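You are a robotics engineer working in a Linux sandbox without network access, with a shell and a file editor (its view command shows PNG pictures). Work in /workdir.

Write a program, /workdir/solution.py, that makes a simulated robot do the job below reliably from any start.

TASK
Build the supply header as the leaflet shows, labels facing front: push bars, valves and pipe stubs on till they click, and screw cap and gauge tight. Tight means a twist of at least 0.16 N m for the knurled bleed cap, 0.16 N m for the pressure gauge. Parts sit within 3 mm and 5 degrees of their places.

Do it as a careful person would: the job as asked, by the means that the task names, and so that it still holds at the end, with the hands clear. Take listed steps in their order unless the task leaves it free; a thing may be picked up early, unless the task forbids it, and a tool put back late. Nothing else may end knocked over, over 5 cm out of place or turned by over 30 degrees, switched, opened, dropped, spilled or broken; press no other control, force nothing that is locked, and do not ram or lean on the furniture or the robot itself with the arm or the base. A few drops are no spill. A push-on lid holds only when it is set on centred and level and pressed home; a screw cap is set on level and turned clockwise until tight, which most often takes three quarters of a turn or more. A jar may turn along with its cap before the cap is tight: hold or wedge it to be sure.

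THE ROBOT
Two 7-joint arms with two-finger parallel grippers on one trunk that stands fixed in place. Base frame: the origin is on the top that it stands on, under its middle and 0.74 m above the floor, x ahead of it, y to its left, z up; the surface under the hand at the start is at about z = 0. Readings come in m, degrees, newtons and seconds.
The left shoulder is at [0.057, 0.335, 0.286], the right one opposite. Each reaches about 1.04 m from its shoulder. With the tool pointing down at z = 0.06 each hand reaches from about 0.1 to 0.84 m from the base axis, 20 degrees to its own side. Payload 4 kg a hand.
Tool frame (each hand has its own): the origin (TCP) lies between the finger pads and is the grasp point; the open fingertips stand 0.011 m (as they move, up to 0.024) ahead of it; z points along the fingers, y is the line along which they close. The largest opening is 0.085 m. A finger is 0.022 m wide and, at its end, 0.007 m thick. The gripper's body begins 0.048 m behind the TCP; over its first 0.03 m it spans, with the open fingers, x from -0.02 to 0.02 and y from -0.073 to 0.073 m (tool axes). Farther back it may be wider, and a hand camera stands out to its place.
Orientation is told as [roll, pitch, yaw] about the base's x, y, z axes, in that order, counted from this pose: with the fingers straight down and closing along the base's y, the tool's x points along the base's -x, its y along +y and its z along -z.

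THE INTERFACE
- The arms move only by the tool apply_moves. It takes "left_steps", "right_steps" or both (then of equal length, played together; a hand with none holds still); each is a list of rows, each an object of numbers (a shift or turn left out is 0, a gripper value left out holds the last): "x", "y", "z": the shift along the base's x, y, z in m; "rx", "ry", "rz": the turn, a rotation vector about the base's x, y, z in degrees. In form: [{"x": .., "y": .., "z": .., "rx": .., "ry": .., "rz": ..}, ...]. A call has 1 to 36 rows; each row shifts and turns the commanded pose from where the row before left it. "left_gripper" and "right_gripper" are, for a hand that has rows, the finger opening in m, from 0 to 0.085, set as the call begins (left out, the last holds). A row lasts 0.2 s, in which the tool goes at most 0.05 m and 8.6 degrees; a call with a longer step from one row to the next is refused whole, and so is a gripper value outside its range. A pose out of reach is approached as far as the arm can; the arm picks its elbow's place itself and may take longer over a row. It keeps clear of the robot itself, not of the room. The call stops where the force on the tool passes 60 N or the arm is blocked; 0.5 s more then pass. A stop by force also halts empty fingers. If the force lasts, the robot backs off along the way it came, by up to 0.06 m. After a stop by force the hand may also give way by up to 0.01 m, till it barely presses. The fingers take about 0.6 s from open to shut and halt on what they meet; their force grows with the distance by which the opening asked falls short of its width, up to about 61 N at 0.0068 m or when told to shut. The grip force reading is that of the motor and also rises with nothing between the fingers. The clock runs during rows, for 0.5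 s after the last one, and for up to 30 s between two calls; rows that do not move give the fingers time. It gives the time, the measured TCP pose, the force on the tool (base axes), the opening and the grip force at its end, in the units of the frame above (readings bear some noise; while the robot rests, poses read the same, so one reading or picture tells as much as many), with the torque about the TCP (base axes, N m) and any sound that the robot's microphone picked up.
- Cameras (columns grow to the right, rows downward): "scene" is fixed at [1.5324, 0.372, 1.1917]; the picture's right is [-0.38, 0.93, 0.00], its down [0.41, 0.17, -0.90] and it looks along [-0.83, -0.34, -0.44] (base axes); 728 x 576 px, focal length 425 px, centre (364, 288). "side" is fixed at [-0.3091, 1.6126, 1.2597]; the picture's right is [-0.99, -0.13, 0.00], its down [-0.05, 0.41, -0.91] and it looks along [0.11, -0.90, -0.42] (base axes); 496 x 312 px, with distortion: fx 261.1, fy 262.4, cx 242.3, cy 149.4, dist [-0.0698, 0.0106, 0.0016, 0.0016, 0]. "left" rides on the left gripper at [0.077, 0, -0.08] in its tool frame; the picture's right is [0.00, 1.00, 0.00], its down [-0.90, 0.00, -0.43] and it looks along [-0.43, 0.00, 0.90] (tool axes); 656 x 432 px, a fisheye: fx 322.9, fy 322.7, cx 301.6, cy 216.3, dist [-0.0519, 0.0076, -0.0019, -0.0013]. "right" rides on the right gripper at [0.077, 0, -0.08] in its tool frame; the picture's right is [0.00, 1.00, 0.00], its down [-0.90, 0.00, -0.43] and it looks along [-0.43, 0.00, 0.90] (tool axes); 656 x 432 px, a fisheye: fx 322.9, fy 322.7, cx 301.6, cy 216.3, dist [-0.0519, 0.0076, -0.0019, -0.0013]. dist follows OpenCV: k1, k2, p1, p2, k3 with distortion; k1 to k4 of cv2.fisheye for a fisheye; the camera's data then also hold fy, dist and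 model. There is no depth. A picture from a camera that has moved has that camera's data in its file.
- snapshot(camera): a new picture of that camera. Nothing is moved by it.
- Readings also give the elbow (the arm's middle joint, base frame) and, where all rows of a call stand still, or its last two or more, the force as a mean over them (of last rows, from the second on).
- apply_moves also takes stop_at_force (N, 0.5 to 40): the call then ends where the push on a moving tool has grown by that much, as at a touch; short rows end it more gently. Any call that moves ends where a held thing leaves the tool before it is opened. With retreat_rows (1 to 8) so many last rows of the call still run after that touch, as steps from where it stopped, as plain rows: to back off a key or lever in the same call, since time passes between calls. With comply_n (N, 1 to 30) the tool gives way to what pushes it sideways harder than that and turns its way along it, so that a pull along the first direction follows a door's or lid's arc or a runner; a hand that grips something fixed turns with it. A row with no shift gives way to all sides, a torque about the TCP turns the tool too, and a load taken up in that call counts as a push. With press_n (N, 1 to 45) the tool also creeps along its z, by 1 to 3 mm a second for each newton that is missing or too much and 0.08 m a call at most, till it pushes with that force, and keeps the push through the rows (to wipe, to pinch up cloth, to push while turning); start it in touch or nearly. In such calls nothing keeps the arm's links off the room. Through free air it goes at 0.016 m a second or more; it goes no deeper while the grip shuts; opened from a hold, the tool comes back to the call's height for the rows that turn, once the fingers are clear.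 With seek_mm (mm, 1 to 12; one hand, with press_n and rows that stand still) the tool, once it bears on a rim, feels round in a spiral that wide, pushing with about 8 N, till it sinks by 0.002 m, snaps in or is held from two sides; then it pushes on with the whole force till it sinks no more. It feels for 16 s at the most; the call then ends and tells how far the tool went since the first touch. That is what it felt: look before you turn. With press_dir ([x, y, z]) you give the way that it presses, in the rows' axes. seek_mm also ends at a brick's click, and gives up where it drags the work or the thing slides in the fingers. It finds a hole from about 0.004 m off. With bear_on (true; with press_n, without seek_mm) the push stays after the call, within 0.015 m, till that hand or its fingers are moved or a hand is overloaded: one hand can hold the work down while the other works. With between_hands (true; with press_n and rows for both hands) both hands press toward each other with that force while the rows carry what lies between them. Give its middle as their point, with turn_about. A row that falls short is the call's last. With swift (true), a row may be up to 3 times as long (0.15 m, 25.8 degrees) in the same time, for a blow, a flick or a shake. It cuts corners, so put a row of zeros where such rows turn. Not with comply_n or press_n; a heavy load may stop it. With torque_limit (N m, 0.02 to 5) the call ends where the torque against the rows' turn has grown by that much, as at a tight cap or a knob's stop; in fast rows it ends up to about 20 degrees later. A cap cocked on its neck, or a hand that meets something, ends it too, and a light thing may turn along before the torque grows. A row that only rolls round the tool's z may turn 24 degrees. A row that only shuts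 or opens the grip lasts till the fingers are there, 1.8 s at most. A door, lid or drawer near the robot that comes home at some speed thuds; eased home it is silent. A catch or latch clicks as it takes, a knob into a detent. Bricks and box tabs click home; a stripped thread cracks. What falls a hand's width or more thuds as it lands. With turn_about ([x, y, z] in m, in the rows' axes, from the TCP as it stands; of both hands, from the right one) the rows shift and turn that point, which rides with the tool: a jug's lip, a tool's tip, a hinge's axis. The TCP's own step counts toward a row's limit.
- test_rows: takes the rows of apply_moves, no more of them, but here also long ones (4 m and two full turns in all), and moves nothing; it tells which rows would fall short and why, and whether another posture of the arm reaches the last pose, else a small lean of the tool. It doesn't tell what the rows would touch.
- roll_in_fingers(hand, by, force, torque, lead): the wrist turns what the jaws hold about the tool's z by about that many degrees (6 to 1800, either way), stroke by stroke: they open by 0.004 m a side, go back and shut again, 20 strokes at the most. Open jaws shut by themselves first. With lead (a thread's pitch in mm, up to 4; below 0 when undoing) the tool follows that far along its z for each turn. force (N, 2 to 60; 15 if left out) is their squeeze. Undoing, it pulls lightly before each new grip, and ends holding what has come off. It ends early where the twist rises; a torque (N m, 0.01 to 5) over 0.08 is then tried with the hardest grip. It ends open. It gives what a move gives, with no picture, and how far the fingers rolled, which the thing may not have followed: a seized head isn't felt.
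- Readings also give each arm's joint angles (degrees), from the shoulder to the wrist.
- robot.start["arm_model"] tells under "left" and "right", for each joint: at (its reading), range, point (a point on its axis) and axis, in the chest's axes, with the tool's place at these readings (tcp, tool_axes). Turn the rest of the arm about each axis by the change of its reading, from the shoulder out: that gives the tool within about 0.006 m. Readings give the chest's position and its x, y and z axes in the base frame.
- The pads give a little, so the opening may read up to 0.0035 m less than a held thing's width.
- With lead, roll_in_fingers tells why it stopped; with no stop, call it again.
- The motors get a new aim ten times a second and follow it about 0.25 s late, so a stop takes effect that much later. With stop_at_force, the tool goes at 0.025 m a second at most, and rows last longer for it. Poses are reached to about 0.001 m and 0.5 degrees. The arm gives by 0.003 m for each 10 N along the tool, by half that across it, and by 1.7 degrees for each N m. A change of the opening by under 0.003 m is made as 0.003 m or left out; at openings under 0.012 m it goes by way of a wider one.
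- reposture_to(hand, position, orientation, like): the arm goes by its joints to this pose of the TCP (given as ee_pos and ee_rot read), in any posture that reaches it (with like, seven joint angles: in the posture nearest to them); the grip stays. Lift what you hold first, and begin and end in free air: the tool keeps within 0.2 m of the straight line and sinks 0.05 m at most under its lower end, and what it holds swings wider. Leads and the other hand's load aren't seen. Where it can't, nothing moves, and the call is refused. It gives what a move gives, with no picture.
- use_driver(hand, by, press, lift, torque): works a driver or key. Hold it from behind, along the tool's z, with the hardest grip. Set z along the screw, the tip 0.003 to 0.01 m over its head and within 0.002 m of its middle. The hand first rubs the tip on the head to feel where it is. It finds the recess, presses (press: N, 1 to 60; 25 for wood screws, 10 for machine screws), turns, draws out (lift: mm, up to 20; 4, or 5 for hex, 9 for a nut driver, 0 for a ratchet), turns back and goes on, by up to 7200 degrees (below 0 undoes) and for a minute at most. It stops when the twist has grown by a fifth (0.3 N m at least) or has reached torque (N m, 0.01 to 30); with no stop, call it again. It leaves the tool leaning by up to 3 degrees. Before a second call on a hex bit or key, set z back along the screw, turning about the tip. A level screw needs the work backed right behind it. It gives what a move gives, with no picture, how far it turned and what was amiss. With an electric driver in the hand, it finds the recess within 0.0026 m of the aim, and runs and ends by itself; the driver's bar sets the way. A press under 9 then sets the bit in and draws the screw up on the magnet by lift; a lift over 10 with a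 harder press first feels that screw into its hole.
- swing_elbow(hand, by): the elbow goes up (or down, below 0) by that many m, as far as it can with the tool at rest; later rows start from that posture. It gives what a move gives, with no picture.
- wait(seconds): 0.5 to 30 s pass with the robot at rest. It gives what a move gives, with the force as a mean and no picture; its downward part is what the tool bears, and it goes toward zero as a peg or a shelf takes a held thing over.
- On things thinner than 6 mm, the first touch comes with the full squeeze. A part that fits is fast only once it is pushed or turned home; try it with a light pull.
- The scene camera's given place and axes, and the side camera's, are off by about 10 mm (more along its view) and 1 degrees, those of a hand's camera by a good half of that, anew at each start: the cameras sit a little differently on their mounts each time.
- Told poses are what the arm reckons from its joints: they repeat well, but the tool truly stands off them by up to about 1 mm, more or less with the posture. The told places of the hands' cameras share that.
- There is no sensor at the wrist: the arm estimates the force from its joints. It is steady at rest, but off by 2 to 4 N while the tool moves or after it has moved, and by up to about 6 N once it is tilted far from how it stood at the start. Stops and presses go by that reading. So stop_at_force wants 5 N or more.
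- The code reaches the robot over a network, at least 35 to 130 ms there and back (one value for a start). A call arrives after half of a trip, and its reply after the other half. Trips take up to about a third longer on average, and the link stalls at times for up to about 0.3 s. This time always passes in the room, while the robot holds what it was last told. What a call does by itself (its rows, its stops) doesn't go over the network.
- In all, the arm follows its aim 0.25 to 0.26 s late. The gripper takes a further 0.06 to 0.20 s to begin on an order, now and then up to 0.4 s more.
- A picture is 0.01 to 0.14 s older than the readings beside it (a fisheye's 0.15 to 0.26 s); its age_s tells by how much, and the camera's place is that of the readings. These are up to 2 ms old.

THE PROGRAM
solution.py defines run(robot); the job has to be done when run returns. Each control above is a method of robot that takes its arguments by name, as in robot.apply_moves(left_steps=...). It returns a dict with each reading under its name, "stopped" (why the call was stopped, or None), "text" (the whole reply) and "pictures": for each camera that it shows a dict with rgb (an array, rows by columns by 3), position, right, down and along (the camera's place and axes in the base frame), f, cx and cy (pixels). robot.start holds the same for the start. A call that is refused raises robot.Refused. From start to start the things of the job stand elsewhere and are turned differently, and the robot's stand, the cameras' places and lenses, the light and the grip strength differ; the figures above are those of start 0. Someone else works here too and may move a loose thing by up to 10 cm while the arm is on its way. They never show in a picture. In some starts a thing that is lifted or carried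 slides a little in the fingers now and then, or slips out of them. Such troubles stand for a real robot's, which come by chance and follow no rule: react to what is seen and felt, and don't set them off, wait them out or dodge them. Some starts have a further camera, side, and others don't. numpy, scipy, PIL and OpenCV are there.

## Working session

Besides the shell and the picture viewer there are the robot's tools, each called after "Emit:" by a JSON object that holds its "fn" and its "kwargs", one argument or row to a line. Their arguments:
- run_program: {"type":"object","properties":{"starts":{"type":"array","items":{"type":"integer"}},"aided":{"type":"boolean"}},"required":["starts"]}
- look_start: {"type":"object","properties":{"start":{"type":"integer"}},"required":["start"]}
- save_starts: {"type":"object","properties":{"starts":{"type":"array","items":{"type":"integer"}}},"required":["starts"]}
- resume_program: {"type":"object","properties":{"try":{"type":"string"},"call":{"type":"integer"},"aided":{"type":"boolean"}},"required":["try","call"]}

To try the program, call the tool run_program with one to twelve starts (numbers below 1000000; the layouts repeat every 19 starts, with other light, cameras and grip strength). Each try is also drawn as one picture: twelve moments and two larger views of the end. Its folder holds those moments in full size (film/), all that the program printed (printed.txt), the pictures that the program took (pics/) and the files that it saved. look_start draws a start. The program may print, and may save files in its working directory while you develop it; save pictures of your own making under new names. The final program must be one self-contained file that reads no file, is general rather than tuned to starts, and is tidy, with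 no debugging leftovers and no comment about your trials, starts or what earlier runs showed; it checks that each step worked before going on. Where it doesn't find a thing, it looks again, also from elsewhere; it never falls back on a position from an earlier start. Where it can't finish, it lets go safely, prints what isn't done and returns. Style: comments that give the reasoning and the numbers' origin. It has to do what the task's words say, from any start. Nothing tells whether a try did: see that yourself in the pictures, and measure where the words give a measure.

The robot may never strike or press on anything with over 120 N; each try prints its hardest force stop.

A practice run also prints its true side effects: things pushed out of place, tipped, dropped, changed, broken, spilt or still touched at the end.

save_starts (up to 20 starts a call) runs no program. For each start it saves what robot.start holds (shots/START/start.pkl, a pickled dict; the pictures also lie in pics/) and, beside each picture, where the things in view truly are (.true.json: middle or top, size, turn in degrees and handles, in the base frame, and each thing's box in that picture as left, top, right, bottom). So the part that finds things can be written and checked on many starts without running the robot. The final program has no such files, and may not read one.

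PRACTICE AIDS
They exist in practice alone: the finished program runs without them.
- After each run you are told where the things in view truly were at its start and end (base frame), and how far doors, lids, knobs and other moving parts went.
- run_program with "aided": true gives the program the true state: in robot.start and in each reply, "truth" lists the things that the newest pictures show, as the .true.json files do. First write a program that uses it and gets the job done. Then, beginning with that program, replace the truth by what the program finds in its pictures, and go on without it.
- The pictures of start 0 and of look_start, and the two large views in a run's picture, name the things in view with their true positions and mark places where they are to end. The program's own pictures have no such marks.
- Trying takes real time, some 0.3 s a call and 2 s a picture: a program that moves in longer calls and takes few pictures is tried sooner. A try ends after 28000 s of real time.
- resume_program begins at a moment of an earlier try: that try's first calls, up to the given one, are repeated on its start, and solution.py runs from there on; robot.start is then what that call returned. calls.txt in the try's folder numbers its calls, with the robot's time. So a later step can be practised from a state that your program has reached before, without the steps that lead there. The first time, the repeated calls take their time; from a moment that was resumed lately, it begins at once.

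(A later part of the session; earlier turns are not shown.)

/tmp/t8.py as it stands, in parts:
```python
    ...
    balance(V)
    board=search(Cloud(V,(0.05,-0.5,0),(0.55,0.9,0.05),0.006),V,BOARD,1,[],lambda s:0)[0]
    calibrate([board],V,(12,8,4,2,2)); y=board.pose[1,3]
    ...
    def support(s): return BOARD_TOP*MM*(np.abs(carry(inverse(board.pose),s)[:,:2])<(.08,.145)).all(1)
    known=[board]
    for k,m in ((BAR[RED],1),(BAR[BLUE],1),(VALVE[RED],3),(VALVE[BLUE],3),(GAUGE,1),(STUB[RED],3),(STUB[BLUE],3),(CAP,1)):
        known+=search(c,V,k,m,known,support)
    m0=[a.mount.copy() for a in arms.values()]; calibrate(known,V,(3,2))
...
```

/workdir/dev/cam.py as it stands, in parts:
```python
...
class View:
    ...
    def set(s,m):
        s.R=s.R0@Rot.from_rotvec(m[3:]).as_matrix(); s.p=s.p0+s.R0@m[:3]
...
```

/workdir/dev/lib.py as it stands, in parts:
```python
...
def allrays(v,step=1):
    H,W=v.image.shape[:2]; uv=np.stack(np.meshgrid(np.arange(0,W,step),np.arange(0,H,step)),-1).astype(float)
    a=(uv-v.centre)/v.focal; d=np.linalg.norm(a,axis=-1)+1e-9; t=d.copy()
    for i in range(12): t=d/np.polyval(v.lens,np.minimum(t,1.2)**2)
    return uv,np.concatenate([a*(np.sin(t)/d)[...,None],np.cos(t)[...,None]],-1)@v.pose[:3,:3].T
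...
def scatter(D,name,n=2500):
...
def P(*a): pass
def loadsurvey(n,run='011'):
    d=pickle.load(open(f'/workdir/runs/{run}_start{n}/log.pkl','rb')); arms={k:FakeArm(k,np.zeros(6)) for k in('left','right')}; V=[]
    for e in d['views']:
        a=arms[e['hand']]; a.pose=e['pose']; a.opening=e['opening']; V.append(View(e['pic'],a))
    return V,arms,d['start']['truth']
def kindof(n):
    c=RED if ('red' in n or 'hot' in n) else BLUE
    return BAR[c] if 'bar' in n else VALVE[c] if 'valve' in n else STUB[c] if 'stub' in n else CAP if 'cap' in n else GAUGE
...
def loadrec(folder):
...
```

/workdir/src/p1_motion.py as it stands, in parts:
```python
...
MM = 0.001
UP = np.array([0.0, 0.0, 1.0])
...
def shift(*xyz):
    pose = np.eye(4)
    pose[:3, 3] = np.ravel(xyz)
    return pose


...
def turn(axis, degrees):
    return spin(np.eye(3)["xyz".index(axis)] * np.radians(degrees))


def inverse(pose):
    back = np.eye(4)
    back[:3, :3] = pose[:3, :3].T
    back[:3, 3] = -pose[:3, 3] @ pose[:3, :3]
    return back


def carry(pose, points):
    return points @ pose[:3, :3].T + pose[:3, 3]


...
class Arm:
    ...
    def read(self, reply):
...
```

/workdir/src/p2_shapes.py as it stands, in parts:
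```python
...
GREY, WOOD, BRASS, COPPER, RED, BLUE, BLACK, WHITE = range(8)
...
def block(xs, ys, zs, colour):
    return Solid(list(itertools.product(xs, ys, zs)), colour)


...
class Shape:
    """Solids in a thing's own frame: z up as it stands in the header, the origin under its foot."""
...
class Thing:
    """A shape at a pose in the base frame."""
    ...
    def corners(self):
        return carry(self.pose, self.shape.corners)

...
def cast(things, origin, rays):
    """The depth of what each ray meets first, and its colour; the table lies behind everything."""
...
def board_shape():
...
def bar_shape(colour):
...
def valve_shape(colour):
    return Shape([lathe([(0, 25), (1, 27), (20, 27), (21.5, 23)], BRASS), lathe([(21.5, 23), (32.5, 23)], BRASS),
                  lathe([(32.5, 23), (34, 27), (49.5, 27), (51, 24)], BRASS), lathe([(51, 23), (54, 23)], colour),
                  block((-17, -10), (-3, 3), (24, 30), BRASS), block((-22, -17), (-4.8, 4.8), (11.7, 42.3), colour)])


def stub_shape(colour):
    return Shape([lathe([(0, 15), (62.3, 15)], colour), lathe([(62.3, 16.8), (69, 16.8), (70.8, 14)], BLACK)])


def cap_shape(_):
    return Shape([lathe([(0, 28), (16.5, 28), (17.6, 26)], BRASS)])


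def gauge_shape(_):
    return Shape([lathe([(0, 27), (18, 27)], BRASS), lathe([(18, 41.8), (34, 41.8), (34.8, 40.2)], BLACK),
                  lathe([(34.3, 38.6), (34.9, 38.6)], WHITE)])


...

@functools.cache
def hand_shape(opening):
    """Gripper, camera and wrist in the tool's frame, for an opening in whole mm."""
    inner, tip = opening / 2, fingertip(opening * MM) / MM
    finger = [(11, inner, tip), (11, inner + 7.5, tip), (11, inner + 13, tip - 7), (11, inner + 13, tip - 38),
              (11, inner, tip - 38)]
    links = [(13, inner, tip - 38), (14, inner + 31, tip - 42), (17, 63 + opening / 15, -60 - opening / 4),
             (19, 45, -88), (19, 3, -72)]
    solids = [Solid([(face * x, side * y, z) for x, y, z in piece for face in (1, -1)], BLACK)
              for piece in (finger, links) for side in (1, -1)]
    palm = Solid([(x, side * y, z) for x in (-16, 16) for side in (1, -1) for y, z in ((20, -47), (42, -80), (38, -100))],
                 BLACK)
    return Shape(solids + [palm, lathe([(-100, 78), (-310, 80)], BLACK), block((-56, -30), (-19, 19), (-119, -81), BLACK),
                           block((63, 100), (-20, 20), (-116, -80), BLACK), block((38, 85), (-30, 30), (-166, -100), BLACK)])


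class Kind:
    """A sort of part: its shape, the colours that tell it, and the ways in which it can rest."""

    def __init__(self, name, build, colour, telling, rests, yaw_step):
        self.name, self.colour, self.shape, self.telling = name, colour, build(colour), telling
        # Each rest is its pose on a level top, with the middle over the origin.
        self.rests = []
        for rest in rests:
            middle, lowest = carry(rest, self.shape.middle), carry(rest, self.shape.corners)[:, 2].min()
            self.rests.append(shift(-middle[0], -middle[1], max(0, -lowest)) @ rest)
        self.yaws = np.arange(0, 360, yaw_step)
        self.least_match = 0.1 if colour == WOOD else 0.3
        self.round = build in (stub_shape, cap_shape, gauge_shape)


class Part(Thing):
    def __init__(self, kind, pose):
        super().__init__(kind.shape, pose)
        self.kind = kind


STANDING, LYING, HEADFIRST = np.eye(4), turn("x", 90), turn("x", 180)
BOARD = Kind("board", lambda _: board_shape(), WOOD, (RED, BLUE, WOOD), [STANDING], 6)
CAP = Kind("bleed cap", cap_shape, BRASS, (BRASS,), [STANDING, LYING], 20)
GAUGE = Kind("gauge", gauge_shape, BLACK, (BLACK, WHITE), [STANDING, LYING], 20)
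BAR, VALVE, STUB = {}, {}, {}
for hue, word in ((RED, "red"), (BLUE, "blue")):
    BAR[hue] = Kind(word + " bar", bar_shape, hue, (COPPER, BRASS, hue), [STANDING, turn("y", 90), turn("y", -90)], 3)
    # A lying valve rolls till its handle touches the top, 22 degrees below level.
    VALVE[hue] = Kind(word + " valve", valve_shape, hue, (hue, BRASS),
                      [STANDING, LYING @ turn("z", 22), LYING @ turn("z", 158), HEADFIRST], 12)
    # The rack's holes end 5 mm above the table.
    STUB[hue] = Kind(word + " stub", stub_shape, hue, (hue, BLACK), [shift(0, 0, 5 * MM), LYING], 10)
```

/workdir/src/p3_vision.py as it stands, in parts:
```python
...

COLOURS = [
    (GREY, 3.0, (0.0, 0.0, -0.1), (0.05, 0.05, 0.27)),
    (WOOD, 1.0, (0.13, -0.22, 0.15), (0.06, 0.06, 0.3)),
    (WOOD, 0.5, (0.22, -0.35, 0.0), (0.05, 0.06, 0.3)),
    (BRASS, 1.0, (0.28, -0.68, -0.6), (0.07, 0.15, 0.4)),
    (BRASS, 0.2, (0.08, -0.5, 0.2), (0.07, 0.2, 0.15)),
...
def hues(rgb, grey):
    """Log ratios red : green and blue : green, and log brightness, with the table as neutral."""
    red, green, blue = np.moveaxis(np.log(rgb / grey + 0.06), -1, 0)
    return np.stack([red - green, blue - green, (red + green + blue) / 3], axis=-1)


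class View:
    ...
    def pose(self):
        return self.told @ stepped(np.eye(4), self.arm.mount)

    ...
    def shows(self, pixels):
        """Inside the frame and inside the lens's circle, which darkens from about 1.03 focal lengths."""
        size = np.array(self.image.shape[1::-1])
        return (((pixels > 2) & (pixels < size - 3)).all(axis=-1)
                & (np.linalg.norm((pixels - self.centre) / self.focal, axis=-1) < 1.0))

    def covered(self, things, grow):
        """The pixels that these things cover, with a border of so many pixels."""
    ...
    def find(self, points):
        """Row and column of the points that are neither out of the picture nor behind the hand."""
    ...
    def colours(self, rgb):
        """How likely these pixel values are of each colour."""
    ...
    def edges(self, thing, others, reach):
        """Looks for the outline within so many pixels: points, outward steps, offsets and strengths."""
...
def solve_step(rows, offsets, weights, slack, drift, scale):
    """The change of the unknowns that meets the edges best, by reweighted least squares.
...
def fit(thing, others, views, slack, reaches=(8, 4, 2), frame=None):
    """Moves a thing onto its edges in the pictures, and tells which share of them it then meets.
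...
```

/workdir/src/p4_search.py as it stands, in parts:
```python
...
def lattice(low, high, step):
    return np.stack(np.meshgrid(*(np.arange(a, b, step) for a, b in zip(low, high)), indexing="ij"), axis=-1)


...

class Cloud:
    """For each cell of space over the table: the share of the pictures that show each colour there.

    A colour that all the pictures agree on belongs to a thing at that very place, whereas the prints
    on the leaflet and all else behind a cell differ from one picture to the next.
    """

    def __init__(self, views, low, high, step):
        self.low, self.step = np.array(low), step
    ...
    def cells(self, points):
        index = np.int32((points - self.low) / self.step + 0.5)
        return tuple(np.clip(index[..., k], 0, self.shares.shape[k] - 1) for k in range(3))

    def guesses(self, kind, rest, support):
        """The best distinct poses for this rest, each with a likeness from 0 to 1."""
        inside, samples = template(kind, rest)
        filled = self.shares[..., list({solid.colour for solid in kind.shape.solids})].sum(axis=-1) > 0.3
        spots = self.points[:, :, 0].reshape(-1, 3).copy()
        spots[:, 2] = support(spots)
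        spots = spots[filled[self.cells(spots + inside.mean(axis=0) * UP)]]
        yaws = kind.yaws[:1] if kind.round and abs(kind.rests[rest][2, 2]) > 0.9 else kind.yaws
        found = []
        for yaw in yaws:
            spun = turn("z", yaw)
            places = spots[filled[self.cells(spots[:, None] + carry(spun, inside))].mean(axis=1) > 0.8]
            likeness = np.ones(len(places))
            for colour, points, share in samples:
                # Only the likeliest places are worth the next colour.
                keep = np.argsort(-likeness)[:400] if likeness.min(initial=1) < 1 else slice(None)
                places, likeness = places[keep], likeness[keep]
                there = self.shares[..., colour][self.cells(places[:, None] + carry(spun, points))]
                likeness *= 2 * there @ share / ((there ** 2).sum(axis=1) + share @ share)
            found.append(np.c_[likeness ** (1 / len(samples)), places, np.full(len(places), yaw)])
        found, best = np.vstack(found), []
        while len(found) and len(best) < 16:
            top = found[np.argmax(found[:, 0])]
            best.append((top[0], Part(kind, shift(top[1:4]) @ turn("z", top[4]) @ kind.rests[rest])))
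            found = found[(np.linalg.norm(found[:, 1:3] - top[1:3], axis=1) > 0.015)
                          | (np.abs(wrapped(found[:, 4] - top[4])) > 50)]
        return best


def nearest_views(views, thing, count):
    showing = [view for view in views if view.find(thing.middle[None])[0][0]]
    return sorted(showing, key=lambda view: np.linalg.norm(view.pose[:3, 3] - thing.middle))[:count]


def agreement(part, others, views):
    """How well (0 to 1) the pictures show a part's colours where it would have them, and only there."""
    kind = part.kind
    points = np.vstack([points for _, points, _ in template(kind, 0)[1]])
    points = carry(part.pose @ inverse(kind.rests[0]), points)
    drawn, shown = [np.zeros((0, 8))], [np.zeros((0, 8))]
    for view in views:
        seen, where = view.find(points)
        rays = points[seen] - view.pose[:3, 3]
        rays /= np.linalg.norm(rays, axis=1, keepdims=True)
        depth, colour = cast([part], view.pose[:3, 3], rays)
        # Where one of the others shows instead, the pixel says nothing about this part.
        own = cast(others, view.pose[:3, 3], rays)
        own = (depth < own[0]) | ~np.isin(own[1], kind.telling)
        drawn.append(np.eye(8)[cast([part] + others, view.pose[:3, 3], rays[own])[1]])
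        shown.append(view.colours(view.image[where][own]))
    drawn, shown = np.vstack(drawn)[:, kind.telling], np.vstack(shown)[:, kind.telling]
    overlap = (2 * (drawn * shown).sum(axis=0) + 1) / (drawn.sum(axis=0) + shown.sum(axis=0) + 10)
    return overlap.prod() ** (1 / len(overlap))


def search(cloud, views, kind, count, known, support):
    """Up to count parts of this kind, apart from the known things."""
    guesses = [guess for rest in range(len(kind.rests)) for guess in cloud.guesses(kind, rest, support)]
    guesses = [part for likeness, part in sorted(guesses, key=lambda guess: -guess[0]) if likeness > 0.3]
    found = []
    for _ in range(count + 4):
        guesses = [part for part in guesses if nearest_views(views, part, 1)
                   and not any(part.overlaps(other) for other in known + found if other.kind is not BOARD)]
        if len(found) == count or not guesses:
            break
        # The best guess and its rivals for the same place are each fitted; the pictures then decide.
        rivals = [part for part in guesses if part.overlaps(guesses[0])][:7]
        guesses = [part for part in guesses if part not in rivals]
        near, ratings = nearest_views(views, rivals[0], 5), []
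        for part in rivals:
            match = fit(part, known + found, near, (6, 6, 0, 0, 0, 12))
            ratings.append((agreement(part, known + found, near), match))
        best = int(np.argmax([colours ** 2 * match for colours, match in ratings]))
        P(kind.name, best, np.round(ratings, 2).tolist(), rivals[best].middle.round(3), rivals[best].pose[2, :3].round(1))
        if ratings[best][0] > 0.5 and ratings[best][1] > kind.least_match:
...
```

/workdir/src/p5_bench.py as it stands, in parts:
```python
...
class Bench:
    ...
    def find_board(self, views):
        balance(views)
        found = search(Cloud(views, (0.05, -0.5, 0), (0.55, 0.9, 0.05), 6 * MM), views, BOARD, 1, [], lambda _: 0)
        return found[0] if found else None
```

View /tmp/a.png

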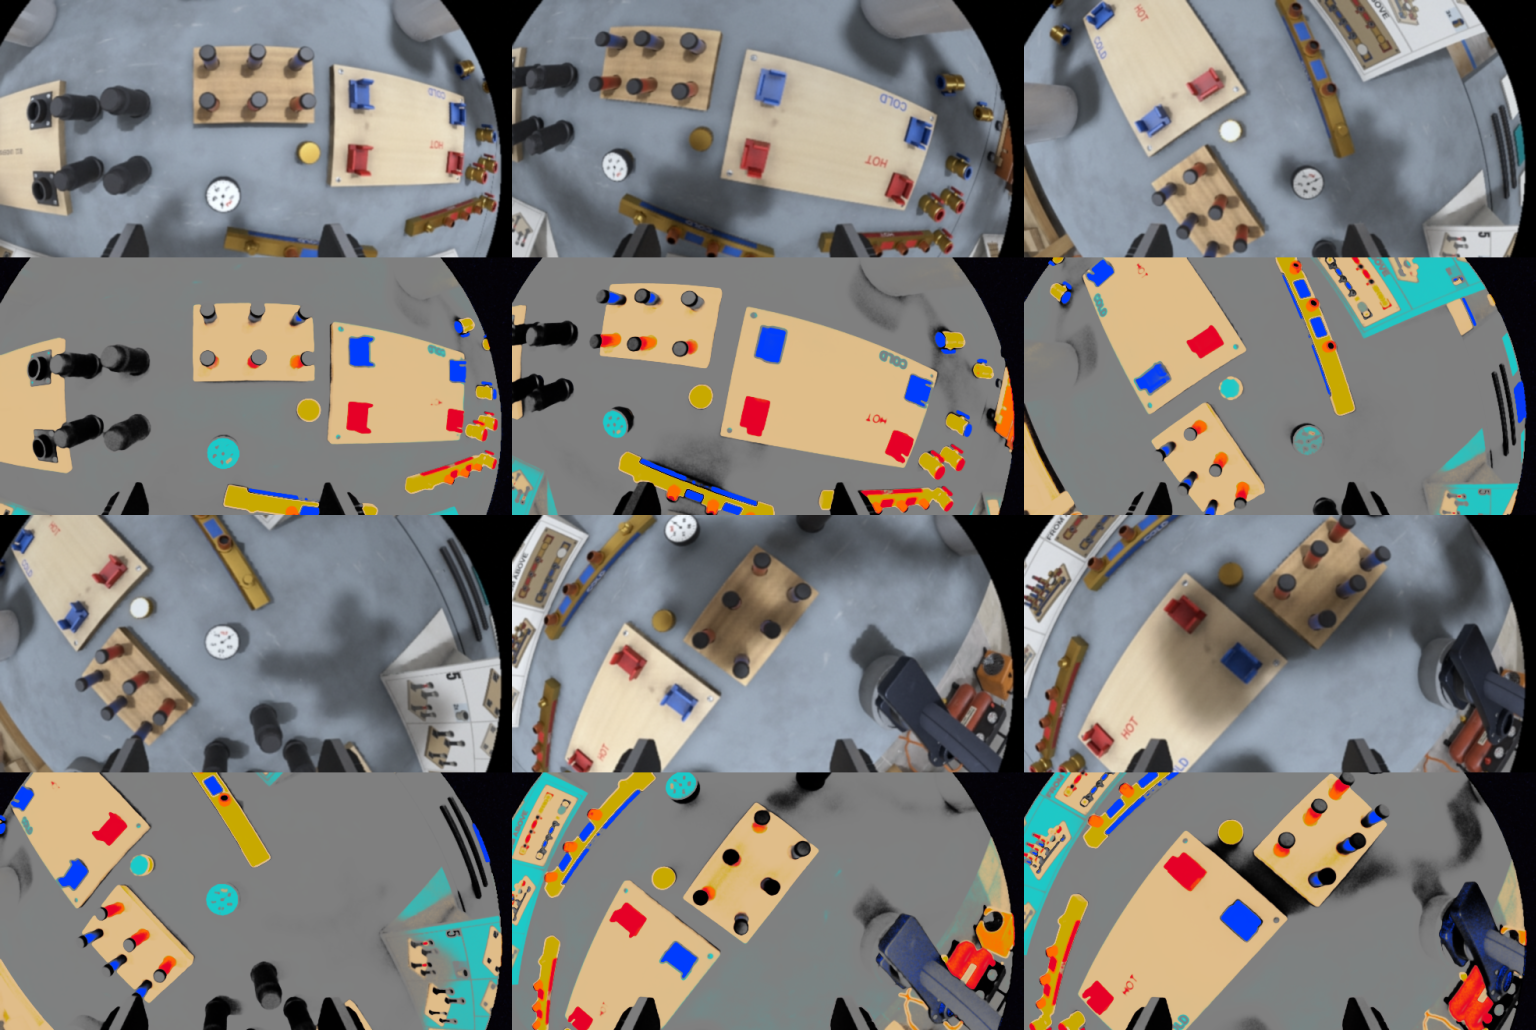

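```bash
cd /workdir && cat >> dev/lib.py <<'E'
KINDS={k.name:k for k in [BOARD,CAP,GAUGE,*BAR.values(),*VALVE.values(),*STUB.values()]}
def loadany(f):
    V,arms,T,rec=loadrec(f) if int(f[5:8])>11 else (*loadsurvey(int(f[-3:])),0)
    d=pickle.load(open(f+'/found.pkl','rb'))
    for k,a in arms.items(): a.mount=d['mount'][k]; a.grey=d['grey'][k]
    return V,arms,T,[Part(KINDS[n],p) for n,p in d['parts'] if n in KINDS]
def truerack(T):
    S=[t for t in T if 'stub' in t['name']]; return shift(*np.mean([t['centre'][:2] for t in S],0),0)@turn('z',S[0]['yaw']+90)
def trueparts(T,found):
    out=[p for p in found if p.kind is BOARD]
    for t in T:
        k=kindof(t['name'])
        if t['tilt']<5: out.append(Part(k,shift(*t['centre'][:2],0)@turn('z',t['yaw']+90)@k.rests[0]))
        else: out+=[p for p in found if p.kind is k and np.linalg.norm(p.middle-t['centre'])<.004]
    return out
E
cat > /tmp/t10.py <<'E'
exec(open('/workdir/dev/lib.py').read())
# rack size
R=[]
for f in ('runs/013_start121','runs/013_start124','runs/013_start120'):
    V,arms,T,F=loadany(f); parts=trueparts(T,F); p=dict(x=48.,y=72.,z=20.)
    for it in range(4):
        rack=Thing(Shape([block((-p['x'],p['x']),(-p['y'],p['y']),(0,p['z']),WOOD)]),truerack(T)); J=[];O=[];W=[]
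        for v in V[:6]:
            pts,out,off,st=v.edges(rack,parts,(10,5,3,2)[it]); l=carry(inverse(rack.pose),pts); g=(out/(out**2).sum(1)[:,None])@rack.pose[:3,:3]*MM
            J.append(np.c_[g[:,0]*l[:,0]/p['x']/MM,g[:,1]*l[:,1]/p['y']/MM,g[:,2]*l[:,2]/p['z']/MM]); O.append(off); W.append(st)
        d=solve_step(*map(np.concatenate,(J,O,W)),np.full(3,9.),np.zeros(3),(4,2,1,.7)[it])
        for k,x in zip(p,d): p[k]+=x
    print(p)
E
python3 /tmp/t10.py
```

```text
{'x': np.float64(46.94783414207892), 'y': np.float64(72.1374931794839), 'z': np.float64(24.240841378472545)}
{'x': np.float64(46.858400581360456), 'y': np.float64(71.42219602782536), 'z': np.float64(26.44374837052592)}
{'x': np.float64(47.034074127228166), 'y': np.float64(72.21576961274816), 'z': np.float64(23.700286124909255)}
```

```bash
cd /workdir && cat > /tmp/t11.py <<'E'
exec(open('/workdir/dev/lib.py').read())
D={}
for f in sorted(glob.glob('runs/01[13]_start*')):
    try: V,arms,T,F=loadany(f)
    except Exception: continue
    parts=trueparts(T,F); rack=Thing(Shape([block((-47,47),(-72,72),(0,24),WOOD)]),truerack(T)); rack.kind=None
    for p in parts:
        if p.kind.round: fit(p,[o for o in parts+[rack] if o is not p],nearest_views(V,p,5),(.6,.6,0,0,0,0),(2,))
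    y=parts[0].pose[1,3]
    for v in V:
        uv,r=allrays(v,2); r=r.reshape(-1,3); eye=v.pose[:3,3]; lab=np.zeros(len(r),int); dep=np.full(len(r),np.inf)
        for t in parts+[rack]:
            d,c=cast([t],eye,r); n=t.kind.name.split()[-1] if t.kind else 'rack'; m=d<dep; dep[m]=d[m]
            lab[m]=c[m]+10*['','board','rack','bar','valve','stub','cap','gauge'].index(n)
        G=eye-r*(eye[2]/r[:,2])[:,None]
        ok=np.where(lab>0,dep<.42,(G[:,0]>.13)&(G[:,0]<.47)&(G[:,1]>y-.25)&(G[:,1]<y+.3)&(r[:,2]<0)).reshape(uv.shape[:2]); lab=lab.reshape(ok.shape)
        ok&=(ndimage.minimum_filter(lab,3)==ndimage.maximum_filter(lab,3))&v.shows(uv)&~v.covered(v.hand,5)[::2,::2]
        h=hues(v.image[::2,::2],v.arm.grey)
        for k in np.unique(lab[ok]):
            x=h[ok&(lab==k)]; D.setdefault(k,[]).append(x[np.random.permutation(len(x))[:600]])
D={k:np.vstack(x) for k,x in D.items()}; pickle.dump(D,open('dev/colours.pkl','wb'))
for k in sorted(D): print(k,len(D[k]),np.percentile(D[k],[5,50,95],axis=0).round(2).T.tolist())
scatter({0:D[0],1:np.vstack([D[11][::4],D[21]]),2:D[62],3:D[33],4:D[54],5:D[55],6:D[56],7:D[77]},'/tmp/a.png',2000)
E
python3 /tmp/t11.py
```

```text
0 86400 [[-0.01, 0.0, 0.03], [-0.03, -0.0, 0.01], [-0.59, 0.03, 0.18]]
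11 86400 [[0.02, 0.13, 0.18], [-0.26, -0.2, -0.17], [-0.33, 0.31, 0.41]]
14 39268 [[0.61, 0.92, 1.22], [-0.22, -0.08, -0.03], [-1.29, -0.57, -0.16]]
15 36715 [[-0.42, -0.22, -0.09], [0.3, 0.42, 0.59], [-1.17, -0.38, -0.01]]
21 49994 [[0.18, 0.21, 0.26], [-0.36, -0.31, -0.28], [-0.68, 0.04, 0.23]]
32 66175 [[0.2, 0.28, 0.37], [-0.87, -0.71, -0.49], [-1.05, -0.54, -0.09]]
33 5602 [[0.4, 0.62, 0.73], [-0.71, -0.52, -0.35], [-1.09, -0.81, -0.01]]
34 3862 [[0.75, 1.01, 1.12], [-0.19, -0.11, -0.05], [-1.16, -0.51, -0.24]]
35 5535 [[-0.48, -0.38, -0.05], [0.22, 0.51, 0.56], [-1.14, -0.38, -0.2]]
36 2321 [[0.07, 0.48, 0.72], [-0.49, -0.19, -0.0], [-2.58, -1.84, -0.99]]
42 24851 [[0.16, 0.24, 0.32], [-0.78, -0.61, -0.35], [-1.06, -0.66, -0.04]]
44 12467 [[0.44, 0.98, 1.49], [-0.22, -0.08, -0.0], [-2.2, -0.98, -0.25]]
45 8675 [[-0.7, -0.32, -0.05], [0.22, 0.51, 0.84], [-2.03, -0.88, -0.07]]
54 5397 [[0.53, 0.86, 1.1], [-0.4, -0.31, -0.2], [-1.22, -0.83, -0.49]]
55 5269 [[-0.24, 0.01, 0.18], [-0.04, 0.23, 0.45], [-1.09, -0.78, -0.49]]
56 16478 [[0.03, 0.05, 0.13], [-0.07, -0.01, 0.0], [-1.33, -0.57, -0.01]]
62 10077 [[0.01, 0.24, 0.31], [-0.77, -0.67, -0.03], [-0.84, -0.25, 0.5]]
72 18 [[0.17, 0.2, 0.22], [-0.63, -0.57, -0.52], [-1.27, -0.9, -0.83]]
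76 1060 [[0.01, 0.04, 0.09], [-0.07, -0.02, 0.03], [-1.44, -1.11, -0.89]]
77 11960 [[-0.0, 0.03, 0.08], [-0.07, -0.04, 0.0], [0.07, 0.45, 0.58]]
```

View /tmp/a.png

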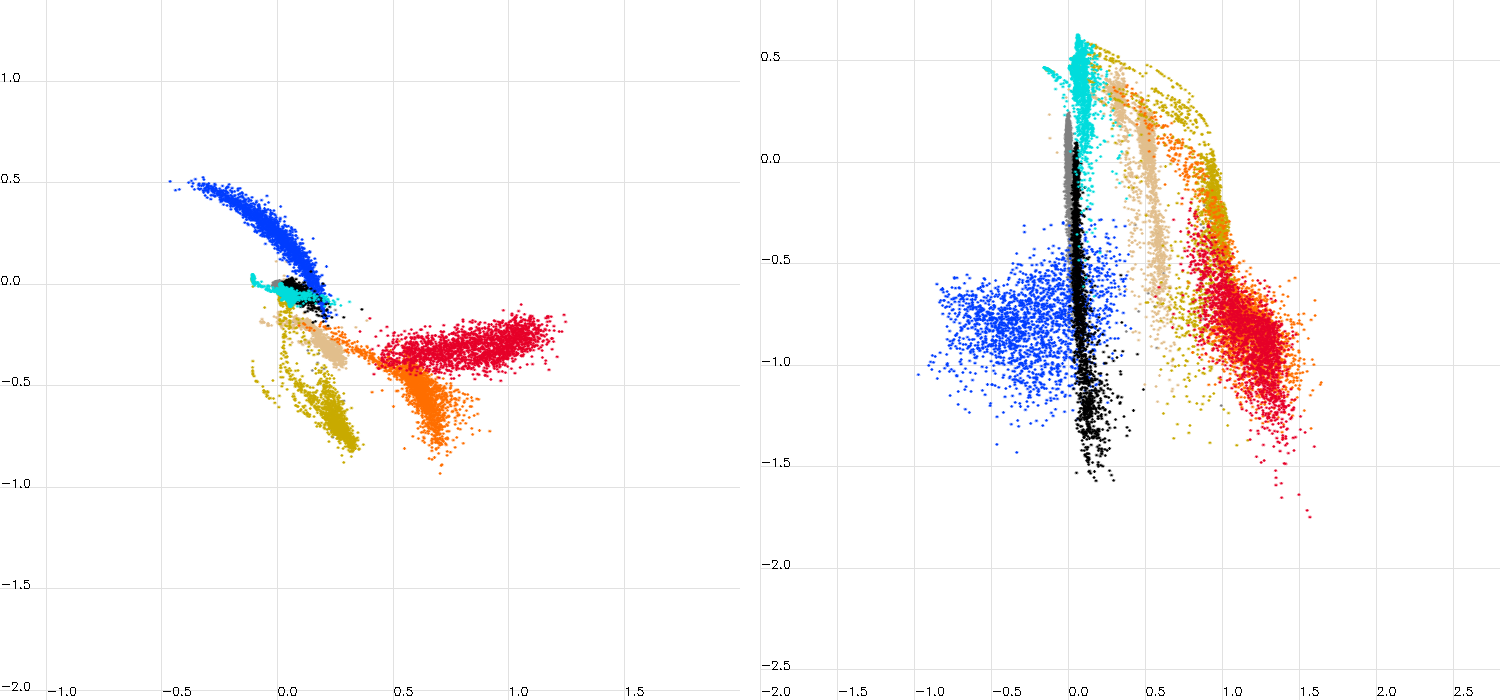

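```bash
cd /workdir && cat > dev/train.py <<'E'
exec(open('/workdir/dev/lib.py').read())
D=pickle.load(open('dev/colours.pkl','rb')); rng=np.random.default_rng(0)
mix={GREY:({0:1},2,3.),WOOD:({11:1,21:1},3,1.5),BRASS:({32:1,42:1,62:.5},4,1.),COPPER:({33:1},2,.3),RED:({14:1,34:.3,44:.7,54:1},3,1.),BLUE:({15:1,35:.3,45:.7,55:1},3,1.),BLACK:({56:1,76:.3},2,.7),WHITE:({77:1},1,.3)}
rows=[]
for c,(src,K,W) in mix.items():
    X=np.vstack([D[k][rng.integers(len(D[k]),size=int(6000*w))] for k,w in src.items()]).astype(float)
    X[:,:2]*=rng.normal(1,.08,(len(X),1)); X+=rng.normal(0,1,X.shape)*[.012,.012,.07]
    best=None
    for rep in range(4):
        mu=X[rng.integers(len(X),size=K)]; sd=np.tile(X.std(0),(K,1)); w=np.ones(K)/K
        for it in range(80):
            d=(((X[:,None]-mu)/sd)**2).sum(-1); p=w/sd.prod(1)*(1+d/6)**-4.5; ll=np.log(p.sum(1)).mean(); r=p/p.sum(1,keepdims=True); u=r*9/(6+d)
            w=r.mean(0); mu=(u.T@X)/u.sum(0)[:,None]; sd=np.maximum(np.sqrt((u[...,None]*(X[:,None]-mu)**2).sum(0)/r.sum(0)[:,None]),[.02,.02,.1])
        if best is None or ll>best[0]: best=(ll,w,mu,sd)
    _,w,mu,sd=best
    for k in np.argsort(-w): rows.append((c,round(float(w[k]*W),2),tuple((mu[k].round(2)+0.).tolist()),tuple(sd[k].round(2).tolist())))
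COLOURS[:]=rows
def post(X):
    o=np.zeros((len(X),8))
    for c,w,m,s in rows: o[:,c]+=w/np.prod(s)*(1+(((X-m)/s)**2).sum(1)/6)**-4.5
    return o/o.sum(1,keepdims=True)
for k in sorted(D): print(k,post(D[k]).mean(0).round(2))
N='GREY WOOD BRASS COPPER RED BLUE BLACK WHITE'.split()
s=open('src/p3_vision.py').read(); a=s.index('COLOURS = ['); b=s.index(']\n',a)
open('src/p3_vision.py','w').write(s[:a]+'COLOURS = [\n'+''.join(f'    ({N[c]}, {w}, {m}, {sd}),\n' for c,w,m,sd in rows)+s[b:])
E
python3 dev/train.py; sed -n 5,30p src/p3_vision.py
```

```text
0 [0.94 0.   0.01 0.   0.   0.   0.05 0.  ]
11 [0.01 0.96 0.02 0.   0.   0.   0.   0.01]
14 [0. 0. 0. 0. 1. 0. 0. 0.]
15 [0. 0. 0. 0. 0. 1. 0. 0.]
21 [0.   0.97 0.02 0.   0.   0.   0.   0.  ]
32 [0.   0.01 0.98 0.01 0.   0.   0.   0.  ]
33 [0.   0.03 0.   0.94 0.04 0.   0.   0.  ]
34 [0.   0.   0.   0.   0.99 0.   0.   0.  ]
35 [0.01 0.   0.   0.   0.   0.99 0.   0.  ]
36 [0.   0.01 0.03 0.08 0.61 0.04 0.22 0.  ]
42 [0.   0.06 0.93 0.01 0.   0.   0.   0.  ]
44 [0.   0.   0.   0.   0.98 0.02 0.   0.  ]
45 [0. 0. 0. 0. 0. 1. 0. 0.]
54 [0.   0.   0.   0.11 0.89 0.   0.   0.  ]
55 [0.01 0.01 0.01 0.   0.01 0.92 0.05 0.  ]
56 [0.3  0.   0.   0.   0.   0.01 0.68 0.  ]
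62 [0.02 0.03 0.86 0.   0.   0.   0.   0.09]
72 [0. 0. 1. 0. 0. 0. 0. 0.]
76 [0.04 0.   0.   0.   0.   0.02 0.94 0.  ]
77 [0.18 0.01 0.02 0.   0.   0.   0.04 0.75]
# ----------------------------------------------------------------------------------------------

COLOURS = [
    (GREY, 2.34, (0.0, 0.0, 0.06), (0.02, 0.02, 0.11)),
    (GREY, 0.66, (0.01, -0.02, -0.44), (0.02, 0.02, 0.16)),
    (WOOD, 0.59, (0.11, -0.2, 0.32), (0.04, 0.02, 0.1)),
    (WOOD, 0.59, (0.19, -0.28, 0.03), (0.02, 0.03, 0.19)),
    (WOOD, 0.32, (0.24, -0.34, -0.31), (0.02, 0.03, 0.29)),
    (BRASS, 0.42, (0.26, -0.68, -0.47), (0.02, 0.05, 0.24)),
    (BRASS, 0.29, (0.21, -0.52, -0.6), (0.03, 0.09, 0.27)),
    (BRASS, 0.24, (0.32, -0.78, -0.68), (0.03, 0.07, 0.21)),
    (BRASS, 0.06, (0.04, -0.21, 0.4), (0.04, 0.17, 0.12)),
    (COPPER, 0.26, (0.63, -0.54, -0.83), (0.06, 0.09, 0.15)),
    (COPPER, 0.04, (0.43, -0.37, -0.11), (0.08, 0.06, 0.21)),
    (RED, 0.35, (1.09, -0.13, -1.03), (0.16, 0.05, 0.4)),
    (RED, 0.34, (0.84, -0.31, -0.83), (0.17, 0.06, 0.2)),
    (RED, 0.31, (0.82, -0.06, -0.42), (0.14, 0.03, 0.2)),
    (BLUE, 0.38, (-0.19, 0.39, -0.41), (0.05, 0.05, 0.32)),
    (BLUE, 0.33, (-0.39, 0.56, -0.84), (0.1, 0.09, 0.45)),
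    (BLUE, 0.28, (0.04, 0.17, -0.75), (0.08, 0.1, 0.21)),
    (BLACK, 0.41, (0.04, -0.01, -0.42), (0.02, 0.02, 0.32)),
    (BLACK, 0.29, (0.07, -0.03, -1.14), (0.03, 0.03, 0.16)),
    (WHITE, 0.3, (0.03, -0.04, 0.41), (0.03, 0.02, 0.15)),
]
```

```bash
cd /workdir && python3 - <<'E'
s=open('src/p4_search.py').read()
a=s.index("@functools.cache\ndef template"); b=s.index("class Cloud")
s=s[:a]+'''@functools.cache
def template(kind, rest):
    """What a cloud holds round a thing that rests in this way.

    Gives a few points well inside it and then, for all its colours together and for each mark,
    points with the share of twelve eyes above it that would see these colours along their rays.
    """
    thing = Thing(kind.shape, kind.rests[rest])
    low, high = thing.corners.min(axis=0), thing.corners.max(axis=0)
    points = lattice(low - [0.007, 0.007, -0.002], high + 0.005, (np.prod(high - low) / 4000) ** (1 / 3)).reshape(-1, 3)
    points = np.random.default_rng(0).permutation(points)
    seen = []
    for azimuth in range(0, 360, 30):
        eye = carry(turn("z", azimuth), np.array([0.25 if azimuth % 60 else 0.1, 0, 0.3]))
        seen.append(cast([thing], eye, (points - eye) / np.linalg.norm(points - eye, axis=1, keepdims=True))[1])
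    samples = []
    for colours in [kind.colours] + [[mark] for mark in kind.marks]:
        share = np.isin(seen, colours).mean(axis=0)
        chosen = np.flatnonzero(share > 0 if samples else share >= 0)[:250]
        samples.append((colours, points[chosen], share[chosen]))
    return points[np.isin(seen, kind.colours).all(axis=0)][:24], samples


'''+s[b:]
a=s.index("        inside, samples = template(kind, rest)"); b=s.index("        found, best = np.vstack(found), []")
s=s[:a]+'''        inside, samples = template(kind, rest)
        layers = [self.shares[..., colours].sum(axis=-1) for colours, _, _ in samples]
        spots = self.points[:, :, 0].reshape(-1, 3).copy()
        spots[:, 2] = support(spots)
        spots = spots[layers[0][self.cells(spots + inside.mean(axis=0) * UP)] > 0.4]
        yaws = kind.yaws[:1] if kind.round and abs(kind.rests[rest][2, 2]) > 0.9 else kind.yaws
        found = []
        for yaw in yaws:
            spun = turn("z", yaw)
            places = spots[(layers[0][self.cells(spots[:, None] + carry(spun, inside))] > 0.4).mean(axis=1) > 0.8]
            likeness = np.ones(len(places))
            for layer, (_, points, share) in zip(layers, samples):
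                there = layer[self.cells(places[:, None] + carry(spun, points))]
                if layer is layers[0]:
                    likeness *= 2 * there @ share / ((there ** 2).sum(axis=1) + share @ share)
                else:
                    # How much of a mark shows depends on the views, so only its pattern counts.
                    likeness *= np.sqrt((there @ share + 1) / (np.linalg.norm(there, axis=1) * np.linalg.norm(share) + 3))
            found.append(np.c_[likeness, places, np.full(len(places), yaw)])
'''+s[b:]
a=s.index("def agreement")
s=s[:a]+'''def agreement(part, others, views):
    """How well (0 to 1) the pictures show a part's colours where it would have them, and only there."""
    samples = template(part.kind, 0)[1]
    points = carry(part.pose @ inverse(part.kind.rests[0]), np.vstack([points for _, points, _ in samples]))
    drawn, shown = [np.zeros((0, 8))], [np.zeros((0, 8))]
    for view in views:
        seen, where = view.find(points)
        rays = points[seen] - view.pose[:3, 3]
        rays /= np.linalg.norm(rays, axis=1, keepdims=True)
        (depth, colour), (other_depth, other_colour) = (cast(group, view.pose[:3, 3], rays) for group in ([part], others))
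        # Where something else of like colour shows instead, the pixel says nothing about this part.
        telling = (depth < other_depth) | ~np.isin(other_colour, part.kind.colours)
        drawn.append(np.eye(8)[np.where(depth < other_depth, colour, GREY)[telling]])
        shown.append(view.colours(view.image[where][telling]))
    overlaps = []
    for colours, _, _ in samples:
        due, there = (np.vstack(pixels)[:, colours].sum(axis=1) for pixels in (drawn, shown))
        overlaps.append((2 * due @ there + 8) / (due.sum() + there.sum() + 10))
    return np.prod(overlaps) ** (1 / len(overlaps))


def search(cloud, views, wanted, known, support):
    """Finds parts of the wanted kinds (listed as often as they occur), apart from the known things."""
    guesses = [guess for kind in set(wanted) for rest in range(len(kind.rests))
               for guess in cloud.guesses(kind, rest, support)]
    guesses = [part for likeness, part in sorted(guesses, key=lambda guess: -guess[0]) if likeness > 0.25]
    found, wanted = [], list(wanted)
    for _ in range(len(wanted) + 5):
        guesses = [part for part in guesses if part.kind in wanted and nearest_views(views, part, 1)
                   and not any(part.overlaps(other) for other in known + found
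                               if (other.kind in BASES) == (part.kind in BASES))]
        if not guesses:
            break
        # The best guess and its rivals for the same place are each fitted; the pictures then decide.
        rivals = [part for part in guesses if part.overlaps(guesses[0])][:8]
        guesses = [part for part in guesses if part not in rivals]
        near, ratings = nearest_views(views, rivals[0], 6), []
        for part in rivals:
            match = fit(part, known + found, near, (6, 6, 0, 0, 0, 12))
            ratings.append((agreement(part, known + found, near), match))
        best = int(np.argmax([colours ** 2 * match for colours, match in ratings]))
        P(rivals[best].kind.name, best, np.round(ratings, 2).tolist(), rivals[best].middle.round(3), rivals[best].pose[2, :3].round(1))
        # The board is looked for before the cameras are calibrated, when few edges can meet.
        if ratings[best][0] > 0.5 and (ratings[best][1] > 0.3 or rivals[best].kind is BOARD):
            found.append(rivals[best])
            wanted.remove(rivals[best].kind)
    return found
'''
open('src/p4_search.py','w').write(s)
s=open('src/p2_shapes.py').read()
a=s.index("class Kind:")
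s=s[:a]+'''class Kind:
    """A sort of part: its shape, the colours that mark it, and the ways in which it can rest."""

    def __init__(self, name, shape, marks, rests, yaws, is_round=False):
        self.name, self.shape, self.marks, self.yaws, self.round = name, shape, marks, yaws, is_round
        self.colours = sorted({solid.colour for solid in shape.solids})
        # Each rest is its pose on a level top, with the middle over the origin.
        self.rests = []
        for rest in rests:
            middle, lowest = carry(rest, shape.middle), carry(rest, shape.corners)[:, 2].min()
            self.rests.append(shift(-middle[0], -middle[1], max(0, -lowest)) @ rest)


class Part(Thing):
    def __init__(self, kind, pose):
        super().__init__(kind.shape, pose)
        self.kind = kind


STANDING, LYING, HEADFIRST = np.eye(4), turn("x", 90), turn("x", 180)
BOARD = Kind("board", board_shape(), (RED, BLUE), [STANDING], range(0, 360, 6))
RACK = Kind("rack", Shape([block((-47, 47), (-72, 72), (0, 24), WOOD)]), (), [STANDING], range(0, 180, 6))
BASES = (BOARD, RACK)
CAP = Kind("bleed cap", cap_shape(), (), [STANDING, LYING], range(0, 180, 20), is_round=True)
GAUGE = Kind("gauge", gauge_shape(), (WHITE,), [STANDING, LYING], range(0, 360, 20), is_round=True)
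BAR, VALVE, STUB = {}, {}, {}
for hue, word in ((RED, "red"), (BLUE, "blue")):
    BAR[hue] = Kind(word + " bar", bar_shape(hue), (COPPER, hue), [STANDING, turn("y", 90), turn("y", -90)],
                    range(0, 360, 4))
    # A lying valve rolls till its handle touches the top, 22 degrees below level.
    VALVE[hue] = Kind(word + " valve", valve_shape(hue), (hue,),
                      [STANDING, LYING @ turn("z", 22), LYING @ turn("z", 158), HEADFIRST], range(0, 360, 12))
    # The rack's holes end 5 mm above the table.
    STUB[hue] = Kind(word + " stub", stub_shape(hue), (hue,), [shift(0, 0, 5 * MM), STANDING, LYING],
                     range(0, 360, 10), is_round=True)
'''
s=s.replace("def cap_shape(_)","def cap_shape()").replace("def gauge_shape(_)","def gauge_shape()")
open('src/p2_shapes.py','w').write(s)
s=open('src/p5_bench.py').read().replace("views, BOARD, 1, [], lambda _: 0)","views, [BOARD], [], lambda _: 0)"); open('src/p5_bench.py','w').write(s)
s=open('/tmp/t8.py').read().replace("V,BOARD,1,[]","V,[BOARD],[]")
s=s.replace("for k,m in ((BAR[RED],1),(BAR[BLUE],1),(VALVE[RED],3),(VALVE[BLUE],3),(GAUGE,1),(STUB[RED],3),(STUB[BLUE],3),(CAP,1)):","for k in ([RACK],list(BAR.values()),list(VALVE.values())*3,[GAUGE],list(STUB.values())*3,[CAP]):").replace("search(c,V,k,m,","search(c,V,k,")
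open('/tmp/t8.py','w').write(s)
s=open('dev/lib.py').read().replace("[BOARD,CAP,","[BOARD,RACK,CAP,"); open('dev/lib.py','w').write(s)
E
cat > /tmp/all.sh <<'E'
export OMP_NUM_THREADS=1 OPENBLAS_NUM_THREADS=1; (python3 /tmp/t8.py runs/013_start11[4-9] > /tmp/o1 2>&1 &  python3 /tmp/t8.py runs/013_start12[0-4] runs/011_start101 > /tmp/o2 2>&1; wait); cat /tmp/o1 /tmp/o2 | tr -d "'"
E
bash /tmp/all.sh
```

```text
114 [264.5 300.9] t 91 dm [0.4, 0.4] [(red stub, 79.7, 0, 0), (red stub, 38.7, 0, 0)] {board: (1, [0.86, 0.35]), bar: (2, [0.75, 0.81]), valve: (6, [0.75, 0.8]), gauge: (1, [0.87, 0.87]), stub: (11, [0.66, 0.09]), cap: (1, [0.93, 0.95])}
115 [265.  400.1] t 70 dm [0.5, 0.5] [] {board: (1, [0.85, 0.36]), bar: (2, [0.76, 0.76]), valve: (6, [0.85, 0.8]), gauge: (1, [0.89, 0.83]), stub: (10, [0.7, 0.09]), cap: (1, [0.8, 0.94])}
116 [265.1 398.9] t 96 dm [0.4, 0.4] [red bar MISSING, (bleed cap, 2.3, 0, 0), gauge MISSING, (red stub, 1.6, 0, 0), (red stub, 2.3, 0, 0), (blue stub, 1.7, 0, 0), (blue stub, 1.9, 0, 0)] {board: (1, [0.82, 0.4]), bar: (7, [0.23, 0.05]), valve: (6, [0.88, 0.87]), gauge: (6, [0.58, 0.06]), stub: (11, [0.67, 0.07]), cap: (1, [0.87, 0.82])}
117 [265.1 299.3] t 90 dm [0.3, 0.4] [(gauge, 1.8, 0, 0), (red stub, 1.7, 0, 0), (red stub, 1.9, 0, 0), (red stub, 2.0, 0, 0)] {board: (1, [0.84, 0.25]), bar: (2, [0.74, 0.82]), valve: (6, [0.82, 0.84]), gauge: (1, [0.84, 0.9]), stub: (8, [0.73, 0.08]), cap: (1, [0.86, 0.91])}
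118 [265.7 299.7] t 91 dm [0.3, 0.6] [] {board: (1, [0.88, 0.38]), bar: (2, [0.77, 0.82]), valve: (6, [0.87, 0.86]), gauge: (1, [0.84, 0.89]), stub: (10, [0.71, 0.1]), cap: (1, [0.86, 0.9])}
119 [264.9 399.1] t 102 dm [0.2, 0.6] [gauge MISSING] {board: (1, [0.83, 0.35]), bar: (2, [0.77, 0.81]), valve: (6, [0.87, 0.85]), gauge: (6, [0.62, 0.09]), stub: (10, [0.65, 0.11]), cap: (1, [0.85, 0.94])}
120 [265.5 100.3] t 94 dm [0.3, 0.3] [] {board: (1, [0.71, 0.23]), bar: (2, [0.69, 0.8]), valve: (6, [0.86, 0.81]), gauge: (1, [0.86, 0.9]), stub: (8, [0.77, 0.15]), cap: (1, [0.78, 0.96])}
121 [266.1 299.8] t 84 dm [0.3, 0.5] [(red bar, 1.6, 0.2, 0), (red valve, 1.7, 0.1, 0), (blue valve, 1.6, 0, -1)] {board: (1, [0.89, 0.26]), bar: (2, [0.76, 0.79]), valve: (7, [0.48, 0.14]), gauge: (1, [0.88, 0.88]), stub: (10, [0.72, 0.1]), cap: (1, [0.86, 0.95])}
122 [265.1 100.1] t 82 dm [0.6, 1.2] [] {board: (1, [0.88, 0.33]), bar: (2, [0.78, 0.75]), valve: (6, [0.8, 0.73]), gauge: (1, [0.87, 0.9]), stub: (8, [0.76, 0.17]), cap: (1, [0.92, 0.97])}
123 [265.5 400.3] t 91 dm [0.7, 0.7] [(blue bar, 1.7, -0.4, 0)] {board: (1, [0.8, 0.27]), bar: (2, [0.75, 0.79]), valve: (6, [0.82, 0.75]), gauge: (1, [0.86, 0.78]), stub: (8, [0.66, 0.13]), cap: (1, [0.9, 0.94])}
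124 [264.7  99.3] t 95 dm [0.2, 0.4] [blue bar MISSING] {board: (1, [0.88, 0.4]), bar: (7, [0.27, 0.04]), valve: (6, [0.87, 0.83]), gauge: (1, [0.83, 0.94]), stub: (6, [0.75, 0.5]), cap: (1, [0.88, 0.96])}
101 [264.9 100.1] t 100 dm [0.3, 0.4] [(blue stub, 46.7, 0, 0)] {board: (1, [0.89, 0.3]), bar: (2, [0.75, 0.7]), valve: (6, [0.86, 0.8]), gauge: (1, [0.86, 0.84]), stub: (8, [0.65, 0.12]), cap: (1, [0.8, 0.94])}
```

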